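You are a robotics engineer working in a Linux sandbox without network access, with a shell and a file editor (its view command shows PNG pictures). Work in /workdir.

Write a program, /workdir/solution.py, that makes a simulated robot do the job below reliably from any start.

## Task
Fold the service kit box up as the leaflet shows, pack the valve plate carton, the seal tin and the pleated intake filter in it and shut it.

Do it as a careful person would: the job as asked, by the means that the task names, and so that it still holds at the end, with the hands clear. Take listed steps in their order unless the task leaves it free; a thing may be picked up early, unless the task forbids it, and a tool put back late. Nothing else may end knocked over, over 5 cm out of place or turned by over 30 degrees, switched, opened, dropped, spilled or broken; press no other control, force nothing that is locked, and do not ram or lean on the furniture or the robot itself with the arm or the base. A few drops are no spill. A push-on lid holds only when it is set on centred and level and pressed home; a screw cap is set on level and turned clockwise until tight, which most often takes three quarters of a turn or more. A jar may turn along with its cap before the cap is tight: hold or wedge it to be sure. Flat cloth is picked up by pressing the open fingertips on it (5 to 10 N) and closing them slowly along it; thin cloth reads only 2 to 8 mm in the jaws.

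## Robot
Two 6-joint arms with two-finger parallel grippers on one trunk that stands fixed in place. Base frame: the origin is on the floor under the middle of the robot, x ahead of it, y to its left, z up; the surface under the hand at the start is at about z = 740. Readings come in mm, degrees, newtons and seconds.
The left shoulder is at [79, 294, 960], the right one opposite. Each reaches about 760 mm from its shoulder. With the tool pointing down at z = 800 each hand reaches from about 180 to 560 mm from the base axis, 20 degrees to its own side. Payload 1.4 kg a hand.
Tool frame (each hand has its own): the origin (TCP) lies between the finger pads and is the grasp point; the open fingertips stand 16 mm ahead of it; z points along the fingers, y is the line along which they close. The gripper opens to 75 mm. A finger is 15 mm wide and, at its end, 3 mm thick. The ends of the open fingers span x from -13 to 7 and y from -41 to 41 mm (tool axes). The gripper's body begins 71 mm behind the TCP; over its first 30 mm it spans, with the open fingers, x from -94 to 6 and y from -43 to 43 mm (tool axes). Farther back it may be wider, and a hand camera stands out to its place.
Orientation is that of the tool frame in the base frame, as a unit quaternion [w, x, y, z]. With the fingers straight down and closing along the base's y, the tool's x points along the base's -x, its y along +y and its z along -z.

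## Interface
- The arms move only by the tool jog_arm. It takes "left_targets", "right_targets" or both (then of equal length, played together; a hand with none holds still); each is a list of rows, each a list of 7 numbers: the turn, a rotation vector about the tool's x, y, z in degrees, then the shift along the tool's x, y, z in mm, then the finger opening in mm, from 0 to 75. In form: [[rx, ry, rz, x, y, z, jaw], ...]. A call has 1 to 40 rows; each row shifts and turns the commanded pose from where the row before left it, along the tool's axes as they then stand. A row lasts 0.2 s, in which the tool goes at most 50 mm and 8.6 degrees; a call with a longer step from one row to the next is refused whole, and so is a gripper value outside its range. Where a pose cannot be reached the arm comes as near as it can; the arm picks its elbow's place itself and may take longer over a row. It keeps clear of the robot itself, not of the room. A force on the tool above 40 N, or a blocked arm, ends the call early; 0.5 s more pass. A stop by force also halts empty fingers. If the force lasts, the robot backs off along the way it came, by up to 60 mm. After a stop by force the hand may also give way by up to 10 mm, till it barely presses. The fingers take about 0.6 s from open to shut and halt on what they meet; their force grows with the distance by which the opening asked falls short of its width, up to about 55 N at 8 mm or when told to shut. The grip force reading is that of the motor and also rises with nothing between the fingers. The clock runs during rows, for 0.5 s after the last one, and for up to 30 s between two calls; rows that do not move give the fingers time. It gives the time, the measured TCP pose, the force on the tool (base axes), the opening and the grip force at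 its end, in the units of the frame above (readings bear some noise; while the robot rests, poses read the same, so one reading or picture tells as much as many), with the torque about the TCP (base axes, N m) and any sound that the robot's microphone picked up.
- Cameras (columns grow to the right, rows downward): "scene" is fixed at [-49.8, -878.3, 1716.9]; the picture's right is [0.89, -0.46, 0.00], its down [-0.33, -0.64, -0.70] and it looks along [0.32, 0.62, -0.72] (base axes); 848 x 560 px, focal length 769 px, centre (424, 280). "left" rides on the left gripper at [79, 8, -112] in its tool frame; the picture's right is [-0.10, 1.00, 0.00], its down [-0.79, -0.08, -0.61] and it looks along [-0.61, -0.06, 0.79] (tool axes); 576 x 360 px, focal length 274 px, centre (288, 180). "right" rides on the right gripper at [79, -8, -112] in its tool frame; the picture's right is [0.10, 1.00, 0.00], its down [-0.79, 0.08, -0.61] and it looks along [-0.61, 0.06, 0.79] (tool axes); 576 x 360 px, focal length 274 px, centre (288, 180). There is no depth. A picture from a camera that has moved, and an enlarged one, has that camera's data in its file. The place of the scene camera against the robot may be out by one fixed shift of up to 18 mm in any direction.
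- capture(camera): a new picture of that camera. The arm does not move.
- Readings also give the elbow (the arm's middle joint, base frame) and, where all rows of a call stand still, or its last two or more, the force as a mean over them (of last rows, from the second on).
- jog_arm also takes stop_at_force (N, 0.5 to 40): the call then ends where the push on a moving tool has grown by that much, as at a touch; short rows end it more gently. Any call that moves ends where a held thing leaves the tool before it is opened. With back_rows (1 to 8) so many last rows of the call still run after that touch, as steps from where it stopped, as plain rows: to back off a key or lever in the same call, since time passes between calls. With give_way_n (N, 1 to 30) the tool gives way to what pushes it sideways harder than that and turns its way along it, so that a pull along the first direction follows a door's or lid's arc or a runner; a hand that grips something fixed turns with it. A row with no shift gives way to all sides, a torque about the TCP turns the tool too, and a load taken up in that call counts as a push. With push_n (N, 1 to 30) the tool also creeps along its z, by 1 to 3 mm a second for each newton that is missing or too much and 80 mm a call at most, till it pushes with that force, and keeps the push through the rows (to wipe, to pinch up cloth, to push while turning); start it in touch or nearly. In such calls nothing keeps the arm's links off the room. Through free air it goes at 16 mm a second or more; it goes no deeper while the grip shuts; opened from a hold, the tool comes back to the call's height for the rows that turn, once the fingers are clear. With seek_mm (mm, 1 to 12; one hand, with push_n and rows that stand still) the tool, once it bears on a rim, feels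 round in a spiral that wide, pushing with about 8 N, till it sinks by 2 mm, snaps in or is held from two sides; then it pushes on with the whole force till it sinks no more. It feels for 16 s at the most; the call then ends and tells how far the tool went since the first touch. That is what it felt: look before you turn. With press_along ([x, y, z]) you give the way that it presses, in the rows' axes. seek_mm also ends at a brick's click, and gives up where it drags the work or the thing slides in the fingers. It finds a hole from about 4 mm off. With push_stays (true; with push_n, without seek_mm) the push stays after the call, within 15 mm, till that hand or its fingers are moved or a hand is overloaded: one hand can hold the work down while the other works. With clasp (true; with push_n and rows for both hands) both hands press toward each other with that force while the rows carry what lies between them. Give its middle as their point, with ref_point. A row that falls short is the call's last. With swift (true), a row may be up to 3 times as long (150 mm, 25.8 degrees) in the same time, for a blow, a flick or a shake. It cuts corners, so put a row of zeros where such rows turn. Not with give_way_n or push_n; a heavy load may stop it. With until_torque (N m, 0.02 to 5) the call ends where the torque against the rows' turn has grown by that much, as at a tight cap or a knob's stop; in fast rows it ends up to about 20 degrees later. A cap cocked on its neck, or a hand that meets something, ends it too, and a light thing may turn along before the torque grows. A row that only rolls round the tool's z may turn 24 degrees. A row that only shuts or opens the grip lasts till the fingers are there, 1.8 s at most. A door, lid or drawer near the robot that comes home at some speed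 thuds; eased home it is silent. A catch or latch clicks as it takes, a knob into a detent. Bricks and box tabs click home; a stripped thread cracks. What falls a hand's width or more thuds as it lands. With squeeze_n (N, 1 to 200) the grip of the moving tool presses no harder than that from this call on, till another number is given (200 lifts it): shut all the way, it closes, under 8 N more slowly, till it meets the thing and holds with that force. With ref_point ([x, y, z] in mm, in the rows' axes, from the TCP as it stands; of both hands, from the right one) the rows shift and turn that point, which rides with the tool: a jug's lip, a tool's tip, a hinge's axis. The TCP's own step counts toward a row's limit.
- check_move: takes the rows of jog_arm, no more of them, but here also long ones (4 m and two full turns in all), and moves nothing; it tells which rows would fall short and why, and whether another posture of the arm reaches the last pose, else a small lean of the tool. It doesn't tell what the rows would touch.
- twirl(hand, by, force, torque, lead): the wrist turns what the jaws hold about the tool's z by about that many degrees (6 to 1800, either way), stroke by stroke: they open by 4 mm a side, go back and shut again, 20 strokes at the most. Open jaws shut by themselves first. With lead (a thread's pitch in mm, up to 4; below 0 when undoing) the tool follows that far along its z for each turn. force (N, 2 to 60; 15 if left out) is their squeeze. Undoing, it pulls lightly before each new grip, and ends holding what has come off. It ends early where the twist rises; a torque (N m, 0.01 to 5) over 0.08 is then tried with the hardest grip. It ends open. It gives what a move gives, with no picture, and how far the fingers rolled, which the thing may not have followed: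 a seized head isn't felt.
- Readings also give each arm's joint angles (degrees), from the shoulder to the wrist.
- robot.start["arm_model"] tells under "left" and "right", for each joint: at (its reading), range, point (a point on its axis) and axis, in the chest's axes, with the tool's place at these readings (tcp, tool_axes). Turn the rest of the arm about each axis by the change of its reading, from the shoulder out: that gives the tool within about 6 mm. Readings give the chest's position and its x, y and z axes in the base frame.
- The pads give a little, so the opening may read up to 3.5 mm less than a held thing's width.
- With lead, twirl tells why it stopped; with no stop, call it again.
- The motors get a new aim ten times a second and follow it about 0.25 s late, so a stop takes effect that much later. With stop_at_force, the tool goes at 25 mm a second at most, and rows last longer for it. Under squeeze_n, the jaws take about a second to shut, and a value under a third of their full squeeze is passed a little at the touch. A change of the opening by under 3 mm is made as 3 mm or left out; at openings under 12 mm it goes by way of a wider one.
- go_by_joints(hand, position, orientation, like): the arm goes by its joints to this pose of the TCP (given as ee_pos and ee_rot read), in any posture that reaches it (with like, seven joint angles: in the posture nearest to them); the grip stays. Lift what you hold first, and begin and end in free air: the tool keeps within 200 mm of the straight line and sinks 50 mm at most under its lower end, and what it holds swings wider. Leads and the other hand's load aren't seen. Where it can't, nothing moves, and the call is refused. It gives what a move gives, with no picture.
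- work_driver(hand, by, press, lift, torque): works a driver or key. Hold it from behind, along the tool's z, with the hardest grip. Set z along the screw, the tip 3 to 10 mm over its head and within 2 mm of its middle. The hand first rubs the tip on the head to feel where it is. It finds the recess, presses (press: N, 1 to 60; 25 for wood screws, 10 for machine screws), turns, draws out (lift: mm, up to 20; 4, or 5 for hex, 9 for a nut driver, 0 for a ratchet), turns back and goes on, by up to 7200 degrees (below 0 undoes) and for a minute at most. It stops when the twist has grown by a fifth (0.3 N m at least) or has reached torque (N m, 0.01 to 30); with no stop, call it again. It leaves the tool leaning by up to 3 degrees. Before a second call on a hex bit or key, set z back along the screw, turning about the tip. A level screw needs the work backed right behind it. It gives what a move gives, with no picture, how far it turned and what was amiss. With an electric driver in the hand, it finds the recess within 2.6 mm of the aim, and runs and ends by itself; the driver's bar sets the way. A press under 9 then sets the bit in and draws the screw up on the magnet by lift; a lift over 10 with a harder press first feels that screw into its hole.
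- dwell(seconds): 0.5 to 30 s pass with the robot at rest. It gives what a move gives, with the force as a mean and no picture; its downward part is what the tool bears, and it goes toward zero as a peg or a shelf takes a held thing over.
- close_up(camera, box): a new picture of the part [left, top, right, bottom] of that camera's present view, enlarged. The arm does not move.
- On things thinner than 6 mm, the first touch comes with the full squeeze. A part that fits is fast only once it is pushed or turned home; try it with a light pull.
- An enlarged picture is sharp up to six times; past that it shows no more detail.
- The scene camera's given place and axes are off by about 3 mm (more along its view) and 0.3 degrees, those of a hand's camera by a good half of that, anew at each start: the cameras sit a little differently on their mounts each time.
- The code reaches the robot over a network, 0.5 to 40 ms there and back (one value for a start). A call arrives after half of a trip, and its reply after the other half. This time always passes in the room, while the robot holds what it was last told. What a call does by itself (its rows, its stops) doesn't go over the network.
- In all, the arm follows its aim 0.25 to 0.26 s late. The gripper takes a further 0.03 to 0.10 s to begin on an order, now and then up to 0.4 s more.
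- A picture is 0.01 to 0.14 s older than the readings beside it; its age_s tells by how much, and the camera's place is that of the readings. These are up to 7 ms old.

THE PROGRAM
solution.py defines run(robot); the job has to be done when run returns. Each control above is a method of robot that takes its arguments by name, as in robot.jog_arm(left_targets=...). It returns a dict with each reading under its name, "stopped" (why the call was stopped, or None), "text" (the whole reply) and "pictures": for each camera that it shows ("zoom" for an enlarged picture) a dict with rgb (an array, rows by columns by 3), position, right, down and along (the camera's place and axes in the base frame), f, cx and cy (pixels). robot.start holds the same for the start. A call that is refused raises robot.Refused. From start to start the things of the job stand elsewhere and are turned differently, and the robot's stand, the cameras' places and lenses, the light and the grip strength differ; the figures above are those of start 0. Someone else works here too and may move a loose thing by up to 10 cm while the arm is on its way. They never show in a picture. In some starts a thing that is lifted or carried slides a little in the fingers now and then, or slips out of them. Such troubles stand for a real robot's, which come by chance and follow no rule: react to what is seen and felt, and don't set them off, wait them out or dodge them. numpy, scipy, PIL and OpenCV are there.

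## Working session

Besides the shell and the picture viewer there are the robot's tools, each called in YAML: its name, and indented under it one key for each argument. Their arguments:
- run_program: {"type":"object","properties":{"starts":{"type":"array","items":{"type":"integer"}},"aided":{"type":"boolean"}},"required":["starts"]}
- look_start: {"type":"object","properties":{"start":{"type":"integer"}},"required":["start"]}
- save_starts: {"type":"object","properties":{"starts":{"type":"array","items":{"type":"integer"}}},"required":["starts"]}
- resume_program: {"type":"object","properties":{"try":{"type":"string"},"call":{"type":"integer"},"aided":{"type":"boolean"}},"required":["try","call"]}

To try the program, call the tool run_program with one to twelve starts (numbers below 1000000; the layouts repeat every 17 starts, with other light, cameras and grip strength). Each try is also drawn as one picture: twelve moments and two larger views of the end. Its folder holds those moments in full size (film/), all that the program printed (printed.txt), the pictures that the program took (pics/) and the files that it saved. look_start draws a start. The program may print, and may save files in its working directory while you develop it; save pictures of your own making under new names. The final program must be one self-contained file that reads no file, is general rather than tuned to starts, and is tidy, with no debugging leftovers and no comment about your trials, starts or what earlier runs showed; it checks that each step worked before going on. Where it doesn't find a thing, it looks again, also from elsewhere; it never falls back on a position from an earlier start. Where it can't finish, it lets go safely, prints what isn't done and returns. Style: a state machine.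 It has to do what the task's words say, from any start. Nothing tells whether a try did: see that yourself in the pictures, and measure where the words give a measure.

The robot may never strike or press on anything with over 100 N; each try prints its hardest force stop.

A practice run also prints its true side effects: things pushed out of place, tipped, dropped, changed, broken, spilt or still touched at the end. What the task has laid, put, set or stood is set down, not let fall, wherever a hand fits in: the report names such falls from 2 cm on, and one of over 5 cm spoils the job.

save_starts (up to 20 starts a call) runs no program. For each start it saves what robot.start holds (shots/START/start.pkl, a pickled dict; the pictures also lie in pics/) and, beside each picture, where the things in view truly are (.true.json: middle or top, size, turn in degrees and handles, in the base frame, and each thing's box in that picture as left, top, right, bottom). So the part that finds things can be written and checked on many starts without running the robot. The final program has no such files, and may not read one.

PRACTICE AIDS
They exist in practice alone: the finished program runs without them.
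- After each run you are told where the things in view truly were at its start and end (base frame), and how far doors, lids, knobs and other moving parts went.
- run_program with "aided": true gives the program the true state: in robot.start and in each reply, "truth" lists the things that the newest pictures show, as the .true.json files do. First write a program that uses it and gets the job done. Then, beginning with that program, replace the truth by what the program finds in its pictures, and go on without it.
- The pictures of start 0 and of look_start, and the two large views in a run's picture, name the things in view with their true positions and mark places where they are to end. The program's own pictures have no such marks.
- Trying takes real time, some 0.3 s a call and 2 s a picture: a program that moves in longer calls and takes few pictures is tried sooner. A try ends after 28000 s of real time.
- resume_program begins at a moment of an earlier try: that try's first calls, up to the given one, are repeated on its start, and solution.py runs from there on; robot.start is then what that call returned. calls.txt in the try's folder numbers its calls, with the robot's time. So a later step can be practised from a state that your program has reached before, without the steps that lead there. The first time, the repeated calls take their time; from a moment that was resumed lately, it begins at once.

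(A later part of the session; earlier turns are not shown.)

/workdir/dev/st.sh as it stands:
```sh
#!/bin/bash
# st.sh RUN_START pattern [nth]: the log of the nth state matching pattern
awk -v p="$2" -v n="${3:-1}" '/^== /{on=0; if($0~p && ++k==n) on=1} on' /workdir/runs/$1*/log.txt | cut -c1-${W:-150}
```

```bash
cd /workdir && cat src/p2.py
```

```text
# ---------------------------------------------------------------- pictures

def ramp(value, zero, one):
    return np.clip((value - zero) / (one - zero), 0, 1)


def sample(image, pixels):
    grid = np.asarray(pixels, 'f4').reshape(len(pixels), -1, 2)
    return cv2.remap(image, grid[..., 0], grid[..., 1], cv2.INTER_LINEAR).reshape(pixels.shape[:-1])


class Picture:
    """A hand camera's picture, taken with open jaws and sorted by colour."""

    # the open gripper as the left camera sees it
    GRIPPER = np.array([(214, 151), (97, 270), (155, 359), (449, 359), (507, 278), (468, 226),
                        (360, 139), (358, 160), (373, 268), (300, 274), (290, 305), (224, 310),
                        (222, 175)])
    # the outline of one open finger's end in the tool frame
    FINGER = np.array([(-12.5, 37.5, 8.5), (-4, 37.5, 16.8), (5.6, 37.5, 15.6), (5.5, 40.5, 16.1),
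                       (5.5, 45, -8.8)])
    SHIFTS = np.dstack(np.meshgrid(*[np.arange(-12, 12.1, 0.25)] * 2)).reshape(-1, 2)

    def __init__(self, hand, data):
        self.hand, self.focal = hand, data['f']
        self.centre = np.array([data['cx'], data['cy']]) - 0.5
        self.read = pose_from_axes([data[k] for k in ('right', 'down', 'along')], data['position'])
        self.camera = self.read
        self.shape = data['rgb'].shape[:2]
        gripper = self.GRIPPER if hand == 'left' else self.GRIPPER * [-1, 1] + [575, 0]
        hidden = cv2.fillPoly(np.zeros(self.shape, 'u1'), [gripper.astype('i4')], 1)
        self.open = (1 - cv2.dilate(hidden, np.ones((19, 19)))).astype('f4')

        rgb = cv2.GaussianBlur(data['rgb'].astype('f4'), (0, 0), 0.8)
        grey = rgb[320:350, 220:360].mean((0, 1))  # the gripper's body gives the white balance
        r, g, b = (rgb * (grey.mean() / grey).astype('f4')).transpose(2, 0, 1)
        total = r + g + b + 15
        self.light, self.green = g, g - r
        self.mat = ramp((g - r) / total, 0.02, 0.09) * ramp((g - b) / total, -0.01, 0.02)
        self.card = ramp((r - g) / total, 0.02, 0.045) * ramp((r - b) / total, 0.06, 0.1)
        self.amber = ramp((g - b) / total, 0.08, 0.13) * (r > g)
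        dark = ramp(total / (3 * grey.mean() + 15), 1.7, 1.4) * ramp(abs(g - r) / total, 0.05, 0.03)
        self.cues = {'carton': ramp((b - r) / total, 0.18, 0.26) * ramp((b - g) / total, 0.04, 0.1),
                     'tin': ramp((r - g) / total, 0.17, 0.24) * ramp((g - b) / total, 0.08, 0.04),
                     'filter': dark * self.open}

    def project(self, points):
        """Pixels of points in the camera's frame."""
        return points[..., :2] / np.maximum(points[..., 2:], 5) * self.focal + self.centre

    def finger_match(self, corners, side):
        """For each shift, how well a finger's outline (camera frame) lies on a dark to light edge."""
        points, directions = along_outline(self.project(corners), 1.5)
        normals = side * directions[:, 1::-1] * [1, -1]
        pixels = points[:, :2] + self.SHIFTS[:, None]
        step = sample(self.light, pixels + normals) - sample(self.light, pixels - normals)
        return np.clip(step, -20, 20).mean(1)

    def on_plane(self, pixel, z):
        ray = self.camera[:3, :3] @ [*((pixel - self.centre) / self.focal), 1]
        return (self.camera[:3, 3] + ray * (z - self.camera[2, 3]) / min(ray[2], -1e-3))[:2]

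    def from_above(self, image, grid):
        """An image's values at the grid's points on the table."""
        return sample(image, self.project(apply(inverse(self.camera), grid)))

    def paint(self, mask, points, hull=False):
        """Fill a polygon that is given in the camera's frame, as far as it is before the lens."""
        if points[:, 2].min() < 20:
            kept = []
            for a, b in zip(points, np.roll(points, -1, 0)):
                if a[2] >= 20:
                    kept.append(a)
                if (a[2] >= 20) != (b[2] >= 20):
                    kept.append(a + (b - a) * (20 - a[2]) / (b[2] - a[2]))
            points = np.array(kept)
        if len(points):
            pixels = np.round(self.project(points) * 16).astype('i4')
            cv2.fillPoly(mask, [cv2.convexHull(pixels) if hull else pixels], 255, shift=4)
        return mask

    def silhouette(self, view, angles, names=PANELS):
        """The mask of these panels; view takes the box's frame to the camera's."""
        frames, mask = panel_frames(angles), np.zeros(self.shape, 'u1')
        for name in names:
            for z in (0, CARD / 2, CARD):
                self.paint(mask, apply(view @ frames[name], at_height(PANELS[name][3], z)))
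        return mask

    def outline(self, view, angles):
        """Points on the box's silhouette: their panels, places on them, pixels and normals."""
        frames, mask, found = panel_frames(angles), self.silhouette(view, angles), []
        for index, (name, (points, directions)) in enumerate(EDGES.items()):
            frame = view @ frames[name]
            low, high, ahead = (self.project(apply(frame, points + step))
                                for step in (0, [0, 0, CARD], directions))
            across = (ahead - low)[:, ::-1] * [1, -1]
            across /= np.linalg.norm(across, axis=1, keepdims=True) + 1e-9
            for normals in (across, -across):
                upper = ((high - low) * normals).sum(1, keepdims=True) > 0
                pixels = np.where(upper, high, low)
                inside, near, far = (sample(mask, pixels + k * normals) for k in (-1.5, 2, 4))
                keep = (inside > 128) & (near < 60) & (far < 60) & (apply(frame, points)[:, 2] > 20)
                keep &= ((pixels > 4) & (pixels < np.array(self.shape[::-1]) - 5)).all(1)
                places = points + upper * [0, 0, CARD]
                found.append((np.full(keep.sum(), index), places[keep], pixels[keep], normals[keep]))
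        return [np.concatenate(column) for column in zip(*found)]

    def edges_near(self, pixels, normals, reach):
        """How far along each normal the card gives way to the mat, and where it does at all."""
        steps = np.arange(-reach - 7, reach + 5.0)
        line = pixels[:, None] + steps[:, None] * normals[:, None]
        mat, card = (np.c_[np.zeros(len(line)), np.cumsum(sample(image, line), 1)]
                     for image in (self.mat, self.card))
        i = np.arange(7, len(steps) - 3)
        score = (mat[:, i + 4] - 2 * mat[:, i] + mat[:, i - 4]) / 4
        score *= ramp(card[:, i] - card[:, i - 7], 0, 2.5)
        best = (score - 0.25 * abs(steps[i] - 0.5) / reach).argmax(1)
        fine = steps[i][best, None] - 0.5 + np.arange(-3, 3.1, 0.5)
        green = sample(self.green, pixels[:, None] + fine[..., None] * normals[:, None])
        weight = np.maximum(np.diff(green, axis=1), 0) ** 2 + 1e-9
        offsets = (weight * (fine[:, 1:] - 0.25)).sum(1) / weight.sum(1)
        return offsets, score[np.arange(len(line)), best] > 0.5

    def agreement(self, view, angles):
        """For each panel, how many outline points the picture bears out and how many it refutes."""
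        panels, _, pixels, normals = self.outline(view, angles)
        right = wrong = np.zeros(0, bool)
        if len(panels):
            offsets, found = self.edges_near(pixels, normals, 4)
            right = found & (abs(offsets) < 2)
            wrong = ~right & ((sample(self.mat, pixels - 3 * normals) > 0.6)
                              | (sample(self.card, pixels + 3 * normals) > 0.6))
        return [np.bincount(panels[which], minlength=len(PANELS)) for which in (right, wrong)]

    def best_angles(self, view, angles, doubt):
        """The angles in doubt, near the expected ones, that cover most card and least mat."""
        own = carried_by(next(iter(doubt)))
        others = self.silhouette(view, angles, [name for name in PANELS if name not in own])
        gain = (self.card - self.mat) * (cv2.dilate(others, np.ones((5, 5))) == 0)
        step = (3, 6, 15)[len(doubt) - 1]
        tried = itertools.product(*[range(low, high + 1, step) for low, high in doubt.values()])
        tried = np.array([[angles[name] for name in doubt], *tried], float)
        masks = (self.silhouette(view, {**angles, **dict(zip(doubt, row))}, own) for row in tried)
        scores = np.array([cv2.mean(gain, mask)[0] * cv2.countNonZero(mask) for mask in masks])
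        fitting = tried[scores > scores.max() - max(40, 0.04 * abs(scores.max()))]
        return dict(zip(doubt, min(fitting, key=lambda row: norm(row - tried[0]))))

    def box_guesses(self, around, angles, shift, swing):
        """The best few places (x, y, yaw) for the box within shift and swing of a place."""
        cell, half = 5, 68
        steps = np.arange(-half - shift // cell, half + shift // cell + 1) * cell
        grid = np.dstack([*np.meshgrid(around[0] + steps, around[1] + steps),
                          np.full((len(steps),) * 2, TABLE)])
        evidence = self.from_above(self.card - self.mat, grid)
        eye, frames, guesses = self.camera[:3, 3], panel_frames(angles), []
        for yaw in around[2] + np.arange(-swing, swing + 1, 4):
            shadow = np.zeros((2 * half + 1,) * 2, 'f4')
            for name, panel in PANELS.items():
                points = apply(on_table(*around[:2], yaw) @ frames[name], at_height(panel[3], 1))
                stretch = (eye[2] - TABLE) / np.maximum(eye[2] - points[:, 2:], 30)
                cast = (eye + (points - eye) * stretch)[:, :2] - around[:2]
                cv2.fillPoly(shadow, [np.round(cast / cell + half).astype('i4')], 1)
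            _, score, _, best = cv2.minMaxLoc(cv2.matchTemplate(evidence, shadow, cv2.TM_CCORR))
            guesses.append((score, *(around[:2] + steps[half + np.array(best)]), yaw))
        chosen = []
        for _, *place in sorted(guesses, reverse=True):
            if len(chosen) < 4 and all(abs(wrap(place[2] - other[2])) > 12 for other in chosen):
                chosen.append(np.array(place))
        return chosen

    def item_mask(self, name, place, grow=0, whole=True):
        """An item's silhouette at (x, y, yaw), or that of its top."""
        outline, height, _ = ITEMS[name]
        outline = np.array(outline) * (1 + grow / norm(outline[0]))
        points = np.vstack([at_height(outline, z) for z in (height * (not whole), height)])
        points = apply(inverse(self.camera) @ on_table(*place), points)
        return self.paint(np.zeros(self.shape, 'u1'), points, hull=True) > 0

    def blobs(self, name):
        """Where on the table there are patches of an item's colour of about the right size."""
        cue = cv2.morphologyEx((self.cues[name] > 0.5).astype('u1'), cv2.MORPH_CLOSE, np.ones((5, 5)))
        _, _, stats, middles = cv2.connectedComponentsWithStats(cue)
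        for area, middle in zip(stats[1:, cv2.CC_STAT_AREA], middles[1:]):
            spot = self.on_plane(middle, TABLE + ITEMS[name][1])
            if area > 20 and 130 < spot[0] < 720 and abs(spot[1]) < 660:
                if 0.05 < area / (self.item_mask(name, [*spot, 0]).sum() + 1) < 1.8:
                    yield spot

    def sightings(self, name):
        """The places (x, y, yaw) where an item shows, each with its size in pixels."""
        cue, found = self.cues[name], []
        ground = np.minimum(self.mat + self.card * (1 - cue), 1)
        thing = (1 - 2 * ground) * self.open
        # the wall of the tin mirrors the mat, and that of the filter is the colour of card
        whole = name == 'carton'
        moves = np.vstack([np.zeros(3), np.eye(3), -np.eye(3)])

        def score(place):
            return thing[self.item_mask(name, place, whole=whole)].sum()

        for spot in self.blobs(name):
            place = max((np.array([*spot, yaw]) for yaw in range(0, 180, 15 if whole else 180)), key=score)
            for step in (8, 8, 8, 4, 4, 4, 2, 2, 2, 1, 1, 1):
                place = max(place + step * moves * [1, 1, whole], key=score)
            inside = self.item_mask(name, place, whole=whole)
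            ring = self.item_mask(name, place, 12) & ~self.item_mask(name, place, 4)
            middle = self.project(apply(inverse(self.camera) @ on_table(*place), [0, 0, 10]))
            size, margin = inside.sum(), min(*middle, *(self.shape[::-1] - middle))
            if not size or margin < 0.3 * math.sqrt(size) or self.open[inside].mean() < 0.75:
                continue
            alone = (ground * self.open)[ring].sum() > 0.6 * self.open[ring].sum()
            pleats = name != 'filter' or self.amber[self.item_mask(name, place)].mean() > 0.02
            if alone and pleats and thing[inside].mean() > 0.25 and cue[inside].mean() > 0.1:
                found.append((place, size))
        return sorted(found, key=lambda sighting: -sighting[1])


def true_mount(mount, pictures):
    """Correct the camera's place on the hand by where its pictures show the fingertips."""
    equations, shifts = [], []
    for side in (1, -1):
        corners = apply(inverse(mount), Picture.FINGER * [1, side, 1])
        match = sum(picture.finger_match(corners, side) for picture in pictures)
        x, y, z = corners.mean(0)
        equations += list(np.array([[1, 0, -x / z], [0, 1, -y / z]]) * pictures[0].focal / z)
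        shifts += list(Picture.SHIFTS[match.argmax()])
    return mount @ pose(np.eye(3), -np.linalg.lstsq(equations, shifts, rcond=None)[0])


class Belief:
    """A Kalman filter over the box's place, its crease angles and the joints' reading errors.

    The state has 12 numbers for each arm (fixed errors, then those that change with the posture),
    the box's x, y and yaw, and the angles.
    """

    FIXED = np.array([1.5, 2.5, 3, 3.5, 2, 4])
    CHANGING = np.array([0.25, 0.3, 0.4, 0.6, 0.3, 0.6])
    PLACE, ANGLES = slice(24, 27), slice(27, None)

    def __init__(self, arms):
        self.arms, self.found, self.calibrated = arms, False, set()
        self.doubts = {}  # by the first crease of a chain: the limits of angles that may be far off
        spread = np.r_[self.FIXED, self.CHANGING, self.FIXED, self.CHANGING, 300, 300, 90,
                       np.full(len(CREASES), 0.3)]
        self.state, self.covariance = np.zeros(len(spread)), np.diag(spread ** 2)
        self.state[self.PLACE] = 400, 0, 0

    @property
    def place(self):
        return self.state[self.PLACE].copy()

    @property
    def box(self):
        return on_table(*self.place)

    @property
    def angles(self):
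        return dict(zip(CREASES, self.state[self.ANGLES]))

    def doubt(self, limits):
        self.doubts[next(iter(limits))] = limits

    def expect(self, angles, spread, sure=False):
        """Replace what is known of these creases' angles."""
        for name, angle in angles.items():
            if sure:
                self.doubts.pop(name, None)
            i = self.ANGLES.start + CREASES.index(name)
            self.covariance[i] = self.covariance[:, i] = 0
            self.state[i], self.covariance[i, i] = angle, spread ** 2

    def disturb(self, shift, swing, place=None):
        """The box may have moved by about this much, from where it was or from a new place."""
        self.covariance[self.PLACE, self.PLACE] += np.diag([shift, shift, swing]) ** 2
        if place is not None:
            self.state[self.PLACE] = *place[:2], self.place[2] + wrap(place[2] - self.place[2])

    def errors(self, hand, state):
        return state[12 * HANDS.index(hand):][:12].reshape(2, 6).sum(0)

    def camera(self, picture, state):
        arm = self.arms[picture.hand]
        return arm.chain.forward(picture.joints + self.errors(picture.hand, state)) @ arm.lens

    def view(self, picture, state):
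        view = inverse(self.camera(picture, state)) @ on_table(*state[self.PLACE])
        return view, dict(zip(CREASES, state[self.ANGLES]))

    def advance(self, picture):
        """Let what may have changed since the last picture grow less certain."""
        arm = self.arms[picture.hand]
        picture.joints = arm.chain.solve(picture.read @ inverse(arm.mount), arm.joints)[0]
        moved, arm.last_seen = picture.joints - arm.last_seen, picture.joints
        kept = np.exp(-abs(moved) / 25 - norm(moved) / 60)
        i = np.arange(6) + 6 + 12 * HANDS.index(picture.hand)
        self.state[i] *= kept
        self.covariance[i] *= kept[:, None]
        self.covariance[:, i] *= kept
        self.covariance[i, i] += (1 - kept ** 2) * self.CHANGING ** 2
        creep = np.where(self.state[self.ANGLES] > 5, 1.5, 0.4)
        self.covariance[self.ANGLES, self.ANGLES] += np.diag(creep ** 2)
        self.disturb(1, 0.3)

    def residuals(self, picture, state, panels, places, targets, normals):
        """How far the outline points are from their edges, and how that goes with the state."""
        view, angles = self.view(picture, state)
        frames = np.array([view @ frame for frame in panel_frames(angles).values()])
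        points = np.einsum('nij,nj->ni', frames[panels, :3], at_height(places, 1))
        pull = np.c_[normals, -(normals * points[:, :2]).sum(1) / points[:, 2]]
        pull *= picture.focal / points[:, 2:]
        jacobian = np.zeros((len(points), len(state)))
        first, back = 12 * HANDS.index(picture.hand), inverse(view)
        for i in [*range(first, first + 6), 24, 25, 26]:
            nudged = self.view(picture, state + 0.01 * np.eye(len(state))[i])[0] @ back
            jacobian[:, i] = ((apply(nudged, points) - points) * pull).sum(1) / 0.01
        jacobian[:, first + 6:first + 12] = jacobian[:, first:first + 6]
        for i, name in enumerate(CREASES):
            _, point, axis, _ = PANELS[name]
            lever = points - apply(frames[i + 1], [*point, CARD / 2])
            motion = np.cross(frames[i + 1, :3, :2] @ np.radians(axis), lever)
            jacobian[:, self.ANGLES.start + i] = (motion * pull).sum(1) * MOVES_WITH[panels, i]
        return ((picture.project(points) - targets) * normals).sum(1), jacobian

    def fit(self, picture, state, reaches):
        """Draw the model's outline onto the picture's edges, from this state on."""
        prior = information = np.linalg.inv(self.covariance)
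        for reach in (*reaches, 6, 4, 3):
            panels, places, pixels, normals = picture.outline(*self.view(picture, state))
            if len(panels) < 10:
                break
            offsets, found = picture.edges_near(pixels, normals, reach)
            edges = [a[found] for a in (panels, places, pixels + offsets[:, None] * normals, normals)]
            scale = max(0.6, reach / 5)
            for _ in range(3):
                misses, jacobian = self.residuals(picture, state, *edges)
                weighted = jacobian.T / (1 + (misses / scale) ** 2) / (3 * scale) ** 2
                information = weighted @ jacobian + prior
                pull = weighted @ misses + prior @ (state - self.state)
                state = state - np.linalg.solve(information, pull)
        right, wrong = picture.agreement(*self.view(picture, state))
        return Fit(state, np.linalg.inv(information), right, wrong)

    def refit(self, picture, fit):
        """Search the angles in doubt and fit again."""
        for doubt in self.doubts.values():
            state = fit.state.copy()
            self.expect(picture.best_angles(*self.view(picture, state), doubt), 6)
            for i in (self.ANGLES.start + CREASES.index(name) for name in doubt):
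                state[i] = self.state[i]
            fit = self.fit(picture, state, (10,))
        return fit

    def update(self, picture):
        """Take in a picture. Returns whether the box was recognised."""
        self.advance(picture)
        picture.camera = self.camera(picture, self.state)
        before, best = (self.state.copy(), self.covariance.copy()), None
        for start in self.starting_points(picture):
            fit = self.refit(picture, self.fit(picture, *start))
            self.state = before[0].copy()
            if not best or fit.merit > best.merit + 10:
                best = fit
            if best.sure and self.found:
                break
        if not best.sure or not self.found and best.right.sum() < 80:
            self.state, self.covariance = before
            return False
        self.state, self.covariance, self.found = best.state, best.covariance, True
        right = dict(zip(PANELS, best.right))
        self.doubts = {first: doubt for first, doubt in self.doubts.items()
                       if sum(right[name] for name in carried_by(first)) < 8}
        self.calibrated.add(picture.hand)
        self.arms[picture.hand].errors = self.errors(picture.hand, self.state)
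        picture.camera = self.camera(picture, self.state)
        return True

    def starting_points(self, picture):
        """States to fit from: the expected one, then those with the box where a search finds it."""
        if self.found:
            yield self.state.copy(), (10,)
            yield self.state.copy(), (30, 18, 10)
        window = (140, 32) if self.found else (300, 180)
        guesses = picture.box_guesses(self.place, self.angles, *window)
        if picture.hand in self.calibrated:
            self.disturb(60, 20)
        for guess in guesses:
            state = self.state.copy()
            state[self.PLACE] = guess
            yield state, (30, 18, 10)


class Fit:
    """A state fitted to a picture, with the outline points for and against it by panel."""

    def __init__(self, state, covariance, right, wrong):
        self.state, self.covariance, self.right, self.wrong = state, covariance, right, wrong
        self.merit = right.sum() - 2 * wrong.sum()
        self.sure = right.sum() >= 25 and wrong.sum() < 0.15 * right.sum()
```

```bash
cd /workdir; ls runs | tail -20; cat dev/tail.py
```

```text
075_start11
075_start13
075_start5
075_start6
075_start7
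076_start11
076_start5
076_start6
076_start7
077_start10
077_start11
077_start13
077_start5
077_start6
077_start7
078_start5
079_start5
080_start5
081_start5
082_start5
# ---- development tail: logs to files, snapshots, resume
import sys, pickle, glob, traceback, time
RESUME=None; STOP=None; HOOK=None; EXTRA=None
TRUE={'front':'front wall','top':'wall top','inner':'inner wall','back':'back wall','lid':'lid','flap':'lid flap','side+':'right side','side-':'left side','front ear+':'right front ear','front ear-':'left front ear','back ear+':'right back ear','back ear-':'left back ear','wing+':'right lid wing','wing-':'left lid wing'}
LONG={'carton':'valve plate carton','tin':'seal tin','filter':'pleated intake filter'}
class Dev:
    n=0; truth={}; shown={}; job=None; log=None; snaps={}; looks={}; clock=0; states=0; troubles=[]; moves=[]
def out(*a): print(*a,file=Dev.log,flush=True)
def I(v): return ','.join(f'{x:.0f}' for x in v).replace('-0,','0,')
def brief(n): return n.replace('front ear','fe').replace('back ear','be')
def tang(): return {k:Dev.truth[n]['now'] for k,n in TRUE.items() if n in Dev.truth}
def changes():
    o=''; now={k:np.array([v]) for k,v in tang().items()}
    for k,n in {'box':'service kit box',**LONG}.items():
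        t=Dev.truth.get(n)
        if t: now[k]=np.array([*t['centre'],t['yaw']%360 if k=='box' else t['tilt']])
        if abs(v-Dev.shown.get(k,0)).max()>(2.5 if len(v)>1 else 1.9): Dev.shown[k]=v; o+=f' {brief(k)}={I(v)}'
    return o
class Proxy:
    def __init__(s,robot): s.r=robot; s.start=robot.start; s.Refused=robot.Refused; s.take(robot.start)
    def take(s,r):
        for t in r.get('truth',[]): Dev.truth[t['name'].replace('service kit box ','')]=t
        Dev.clock=r.get('clock',Dev.clock)
    def __getattr__(s,name):
        def f(**k):
            r=getattr(s.r,name)(**k); Dev.n+=1; s.take(r)
            odd=[l for l in r['text'].split('\n') if l and name in('jog_arm','dwell') and not re.match(r'(left|right)(_| joints allow)|chest|clock|stops so',l)]
            if odd: out('  TEXT',Dev.n,*[re.sub(r'approached as far as the arm can|; the commanded pose is now the measured one|\(the readings.*?\)','',l) for l in odd])
            return r
        return f
def caller():
    f=sys._getframe(2); names=[]
    while f:
        if f.f_code.co_name in vars(Job) or f.f_code.co_name in('hold','park','survey'): names.append(f'{f.f_code.co_name}:{f.f_lineno}')
        f=f.f_back
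    return names[0] if names else '?'
def logged(name):
    real=getattr(Rig,name)
    def f(s,first,*a,**k):
        try: return real(s,first,*a,**k)
        finally:
            B=Dev.job.belief.box; o=f' {Dev.n} {caller()}'+('' if name=='move' else ' '+name)
            for h in (first if name=='move' else [first] if name!='wait' else []):
                arm=s.arms[h]; p=apply(arm.tool(arm.joints),arm.point); o+=f' {h[0]}[{I(apply(inverse(B),p))}] e[{I((p-arm.way().spot)@B[:3,:3])}]'+(f' f[{I(arm.push@B[:3,:3])}]' if arm.push.any() else '')+f' g{arm.gap:.0f}'
                if not arm.push.any() and abs(arm.sent-arm.joints).max()>4: o+=f' lag[{I(arm.sent-arm.joints)}]'
            out(o+' |'+changes())
            if HOOK: HOOK(Dev.job,o)
    setattr(Rig,name,f)
for _n in('move','grip','wait'): logged(_n)
def _update(s,picture,real=Belief.update):
    arm=s.arms[picture.hand]; doubted=[n for d in s.doubts.values() for n in d]; t0=time.time()
    Dev.looks[Dev.n,picture.hand]=copy.deepcopy(dict(belief={k:v for k,v in vars(s).items() if k!='arms'},arm={k:v for k,v in vars(arm).items() if k!='chain'},true=tang()))
    ok=real(s,picture); r,w=picture.agreement(*s.view(picture,s.state)); t=Dev.truth.get('service kit box'); T=tang()
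    o=f"  look {Dev.n} {picture.hand[0]} {'' if ok else 'FAILED '}{r.sum()}/{w.sum()}"+(f" box{I(np.r_[s.place[:2]-t['centre'][:2],wrap(s.place[2]-t['yaw'])])}" if t else f' at {I(s.place)}')
    o+=''.join(f' {brief(n)}={v:.0f}'+(f'({T[n]:.0f})' if n in T else '') for n,v in s.angles.items() if n in doubted or abs(v-T.get(n,v))>6)
    out(o+(f' {time.time()-t0:.0f}s' if time.time()-t0>2 else '')); return ok
Belief.update=_update
def zoom(job,p,half=100):
    c=Dev.scene; d=apply(job.belief.box,p)-c['position']; z=d@c['along']; u=np.array([c['cx']+c['f']*(d@c['right'])/z,c['cy']+c['f']*(d@c['down'])/z]); k=min(half*c['f']/norm(d),270)
    x=np.clip(u[0],k*1.5,848-k*1.5); y=np.clip(u[1],k,560-k); job.rig.call('close_up',camera='scene',box=[int(b) for b in (x-k*1.5,y-k,x+k*1.5,y+k)])
def snapshot(job):
    Dev.snaps[Dev.n]=pickle.dumps(dict(job={k:v for k,v in vars(job).items() if k not in('rig','arms','belief','put_back')},belief={k:v for k,v in vars(job.belief).items() if k!='arms'},
        arms={h:{k:v for k,v in vars(a).items() if k!='chain'} for h,a in job.arms.items()},chains={h:vars(a.chain) for h,a in job.arms.items()},scene=Dev.scene))
def _next(s,real=Job.next_state):
    snapshot(s); state=real(s); name=state and ' '.join(map(str,[state[0].__name__,*state[1:]])); Dev.states+=1
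    out(f'== {Dev.n} t={Dev.clock:.0f} {name}'+(f' items {[(k,I(v)) for k,v in s.items.items()]}' if state and state[0].__name__ in('move_aside','pack') else ''))
    if STOP and state and STOP(s,name): return None
    return state
Job.next_state=_next
def _recover(s,real=Job.recover):
    out('TROUBLE',Dev.n,sys.exc_info()[1]); real(s)
Job.recover=_recover
def run(robot):
    Dev.log=open('log.txt','w'); robot=Proxy(robot)
    if RESUME:
        best=None
        for f in sorted(f for r in RESUME.split(',') for f in glob.glob(f'/workdir/runs/{r}*/snaps.pkl')):
            S=pickle.load(open(f,'rb'))
            for k,v in S.items():
                A=pickle.loads(v)['arms']; e=sum(norm(A[h]['reading'][:3,3]-robot.start[h+'_ee_pos']) for h in HANDS)
                if not best or e<best[0]-1e-6: best=e,f,S,k
        snaps=best[2]; Dev.n=best[3]; d=pickle.loads(snaps[Dev.n]); Dev.scene=d['scene']; out('RESUME',best[1],Dev.n,round(best[0],2))
        job=Job.__new__(Job); job.rig=Rig.__new__(Rig); job.rig.robot=robot; job.arms=job.rig.arms={}; job.put_back=None
        for h in HANDS:
            a=job.arms[h]=Arm.__new__(Arm); vars(a).update(d['arms'][h]); a.chain=Chain.__new__(Chain); vars(a.chain).update(d['chains'][h])
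        job.belief=Belief(job.arms); vars(job.belief).update(d['belief']); vars(job).update(d['job']); Dev.snaps={k:v for k,v in snaps.items() if k<=Dev.n}
    else:
        job=Job(robot); Dev.scene={k:v for k,v in robot.start['pictures']['scene'].items() if k!='rgb'}
    Dev.job=job
    if hasattr(type(robot.r),'bind'): robot.r.bind(job)
    try:
        if EXTRA: EXTRA(job)
        else: job.run()
    except Exception: traceback.print_exc(file=sys.stdout); traceback.print_exc(file=Dev.log)
    snapshot(job); pickle.dump(Dev.snaps,open('snaps.pkl','wb')); pickle.dump(Dev.looks,open('looks.pkl','wb'))
    out('END',Dev.n,Dev.clock,{brief(k):round(v) for k,v in tang().items()}); print('end: calls',Dev.n,'clock',Dev.clock,'states',Dev.states)
```

```bash
cd /workdir && W=200 dev/st.sh 082_start5 roll; echo ------; W=200 dev/st.sh 076_start11 roll
```

```text
== 205 t=366 roll
 206 roll:1513 l[9,-105,109] e[1,0,-3] g75 |
  look 207 l 219/0 box4,-13,-3 front=43(44) top=7(0)
 208 roll:1516 l[8,-117,69] e[0,-1,-1] g55 |
 210 roll:1519 l[10,-69,73] e[2,3,1] f[0,2,-0] g55 | front=74 top=2 inner=55 side-=70 fe+=84 fe-=83
 211 roll:1520 l[10,-53,66] e[2,1,-1] f[0,1,-3] g45 | front=84 top=5 inner=67 fe+=90 fe-=93
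 212 roll:1521 l[10,-44,62] e[2,5,5] f[0,0,-6] g39 | front=94 side-=73 fe+=104 fe-=108
 213 roll:1523 l[10,-44,60] e[2,4,16] f[0,0,-7] g36 | top=8
 214 roll:1523 l[10,-44,59] e[2,4,15] f[0,0,-10] g36 | fe+=107 fe-=111
 215 roll:1523 l[10,-44,58] e[2,4,14] f[0,0,-13] g36 | inner=69 side-=75
 216 roll:1523 l[10,-44,58] e[2,4,14] f[0,0,-16] g36 |
 217 roll:1523 l[10,-44,57] e[2,4,13] f[0,0,-19] g36 | top=10 inner=72 side+=77 fe+=109 fe-=112
 218 roll:1526 l[10,-43,57] e[2,6,25] f[0,0,-8] g31 | side-=77
 219 roll:1527 l[12,-57,51] e[4,4,44] f[0,0,-8] g28 | top=13 inner=74
TROUBLE 219 the inner wall does not go down
------
== 227 t=384 roll
 228 park:949 l[-83,358,170] e[0,0,-0] g75 | front=13 box=376,26,742,2
 229 roll:1483 r[-10,-140,75] e[-2,2,5] g74 |
 230 hold:986 l[-25,11,74] e[0,-3,-1] g0 |
  look 231 l 129/0 box6,-1,-0 front=14(13) top=59(62)
 232 hold:987 l[-27,12,13] e[-2,-2,-1] g0 |
 233 hold:988 l[-28,11,4] e[-3,-3,1] f[0,-1,-6] g0 |
 234 hold:989 l[-28,13,3] e[-3,-1,-0] f[0,-3,-20] g0 |
 235 roll:1483 r[-11,-141,72] e[-3,1,2] g74 |
  look 236 r 259/1 box6,-1,-0
 237 roll:1486 r[-6,-136,7] e[2,0,3] g74 |
 241 roll:1489 r[-8,-108,22] e[0,1,0] f[0,3,2] g75 | front=31
 242 roll:1492 r[-8,-102,30] e[0,-4,-0] f[0,3,2] g75 | front=41
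 243 roll:1492 r[-8,-90,38] e[0,-2,3] f[0,4,2] g75 | front=59
 244 roll:1492 r[-8,-78,42] e[0,4,5] f[0,5,1] g75 | front=78 top=59 side+=73 side-=75 fe+=89 fe-=87
 245 roll:1493 r[-8,-76,42] e[0,3,4] f[0,6,-1] g75 | front=82 fe+=94 fe-=92
 246 roll:1493 r[-8,-74,43] e[0,5,5] f[0,7,-2] g75 | front=84 top=56 fe+=97 fe-=95
 247 roll:1493 r[-8,-73,42] e[0,6,4] f[0,8,-4] g75 |
 248 roll:1494 r[-8,-37,42] e[0,6,17] f[0,0,-5] g35 | front=91 top=69 inner=43 side+=92 side-=92 fe+=107 fe-=106
 249 roll:1497 r[-5,-59,5] e[3,2,-2] f[0,0,-7] g27 | front=89 top=98 inner=60 fe+=90 fe-=90
 250 roll:1498 r[-5,-60,6] e[3,3,-1] g27 |
 251 roll:1499 grip r[-5,-61,6] e[3,2,-1] g22 | top=87 inner=76 side+=89 side-=89
 252 roll:1500 grip r[-6,-67,6] e[2,-4,-1] g9 | top=71 inner=110
 253 roll:1501 r[-4,-69,6] e[4,0,-2] g9 |
 254 roll:1503 grip r[-5,-71,6] e[3,-2,-2] g36 | top=80 inner=99
  TEXT 255 heard: click, click
 255 roll:1504 r[-4,-71,88] e[4,-2,-2] g36 |
```

```bash
cd /workdir && for s in 5 6 7; do W=170 dev/st.sh 077_start$s "fold side" 1 | tail -12; echo; done; cat dev/st.sh
```

```text
 42 stroke:1349 wait |
 43 stroke:1353 r[132,39,69] e[-2,-3,-1] g74 | side+=40
  look 44 r 125/0 box4,-14,-2 side+=42(40)
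 45 stroke:1336 r[131,42,17] e[0,0,-1] g74 |
 46 stroke:1339 r[120,39,20] e[-2,-3,2] f[-1,0,0] g75 |
 47 stroke:1343 r[101,39,30] e[-8,-3,2] f[-4,0,0] g75 | side+=66
 48 stroke:1343 r[80,39,34] e[-7,-3,0] f[-5,0,0] g75 | side+=94
 49 stroke:1343 r[69,40,31] e[-4,-2,1] f[-5,0,-1] g75 | side+=118
 50 stroke:1343 r[63,39,26] e[-1,-3,2] f[-2,0,-3] g75 | side+=134
 51 stroke:1349 wait |
 52 stroke:1353 r[99,40,70] e[-3,-2,-0] g74 | side+=76
  look 53 r 138/0 box4,-15,-2 side+=77(76)

 46 stroke:1336 r[-130,42,18] e[1,0,0] g75 |
 47 stroke:1339 r[-119,45,12] e[4,3,-6] f[1,0,0] g75 |
 48 stroke:1343 r[-101,45,23] e[8,3,-5] f[4,0,0] g75 | side-=65
 49 stroke:1343 r[-84,45,28] e[6,3,-6] f[5,0,0] g75 | side-=88
 50 stroke:1343 r[-76,45,27] e[-1,3,-4] f[5,0,-1] g75 | side-=106
 51 stroke:1343 r[-74,45,26] e[-6,3,-1] f[4,0,-2] g75 | side-=111
 52 stroke:1343 r[-69,45,24] e[-4,3,-0] f[4,0,-3] g75 | side-=123
 53 stroke:1343 r[-69,45,24] e[-5,3,1] f[2,0,-4] g75 |
 54 stroke:1343 r[-69,45,23] e[-5,3,0] f[2,0,-4] g75 | side-=125
 55 stroke:1349 wait |
 56 stroke:1353 r[-105,44,65] e[0,2,-5] g75 | side-=72
  look 57 r 130/0 box-2,4,0 side-=72(72)

 65 stroke:1349 wait |
 66 stroke:1353 r[-131,45,62] e[1,3,-8] g75 | side-=44
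  look 67 r 139/0 box8,1,0 side-=43(44)
 68 stroke:1336 r[-130,42,20] e[0,0,1] g75 |
 69 stroke:1339 r[-119,43,14] e[3,1,-4] f[1,0,0] g75 |
 70 stroke:1343 r[-104,44,24] e[4,2,-5] f[4,0,0] g75 | side-=64
 71 stroke:1343 r[-87,45,29] e[5,2,-4] f[5,0,0] g75 | side-=86
 72 stroke:1343 r[-76,44,29] e[4,2,-4] f[5,0,-0] g75 | side-=108
 73 stroke:1343 r[-66,44,24] e[1,2,-3] f[4,0,-2] g75 | side-=131
 74 stroke:1349 wait |
 75 stroke:1353 r[-104,44,65] e[-1,2,-5] g75 | side-=74
  look 76 r 136/0 box8,1,0 side-=74(74)

#!/bin/bash
# st.sh RUN_START pattern [nth]: the log of the nth state matching pattern
awk -v p="$2" -v n="${3:-1}" '/^== /{on=0; if($0~p && ++k==n) on=1} on' /workdir/runs/$1*/log.txt | cut -c1-${W:-150}
```

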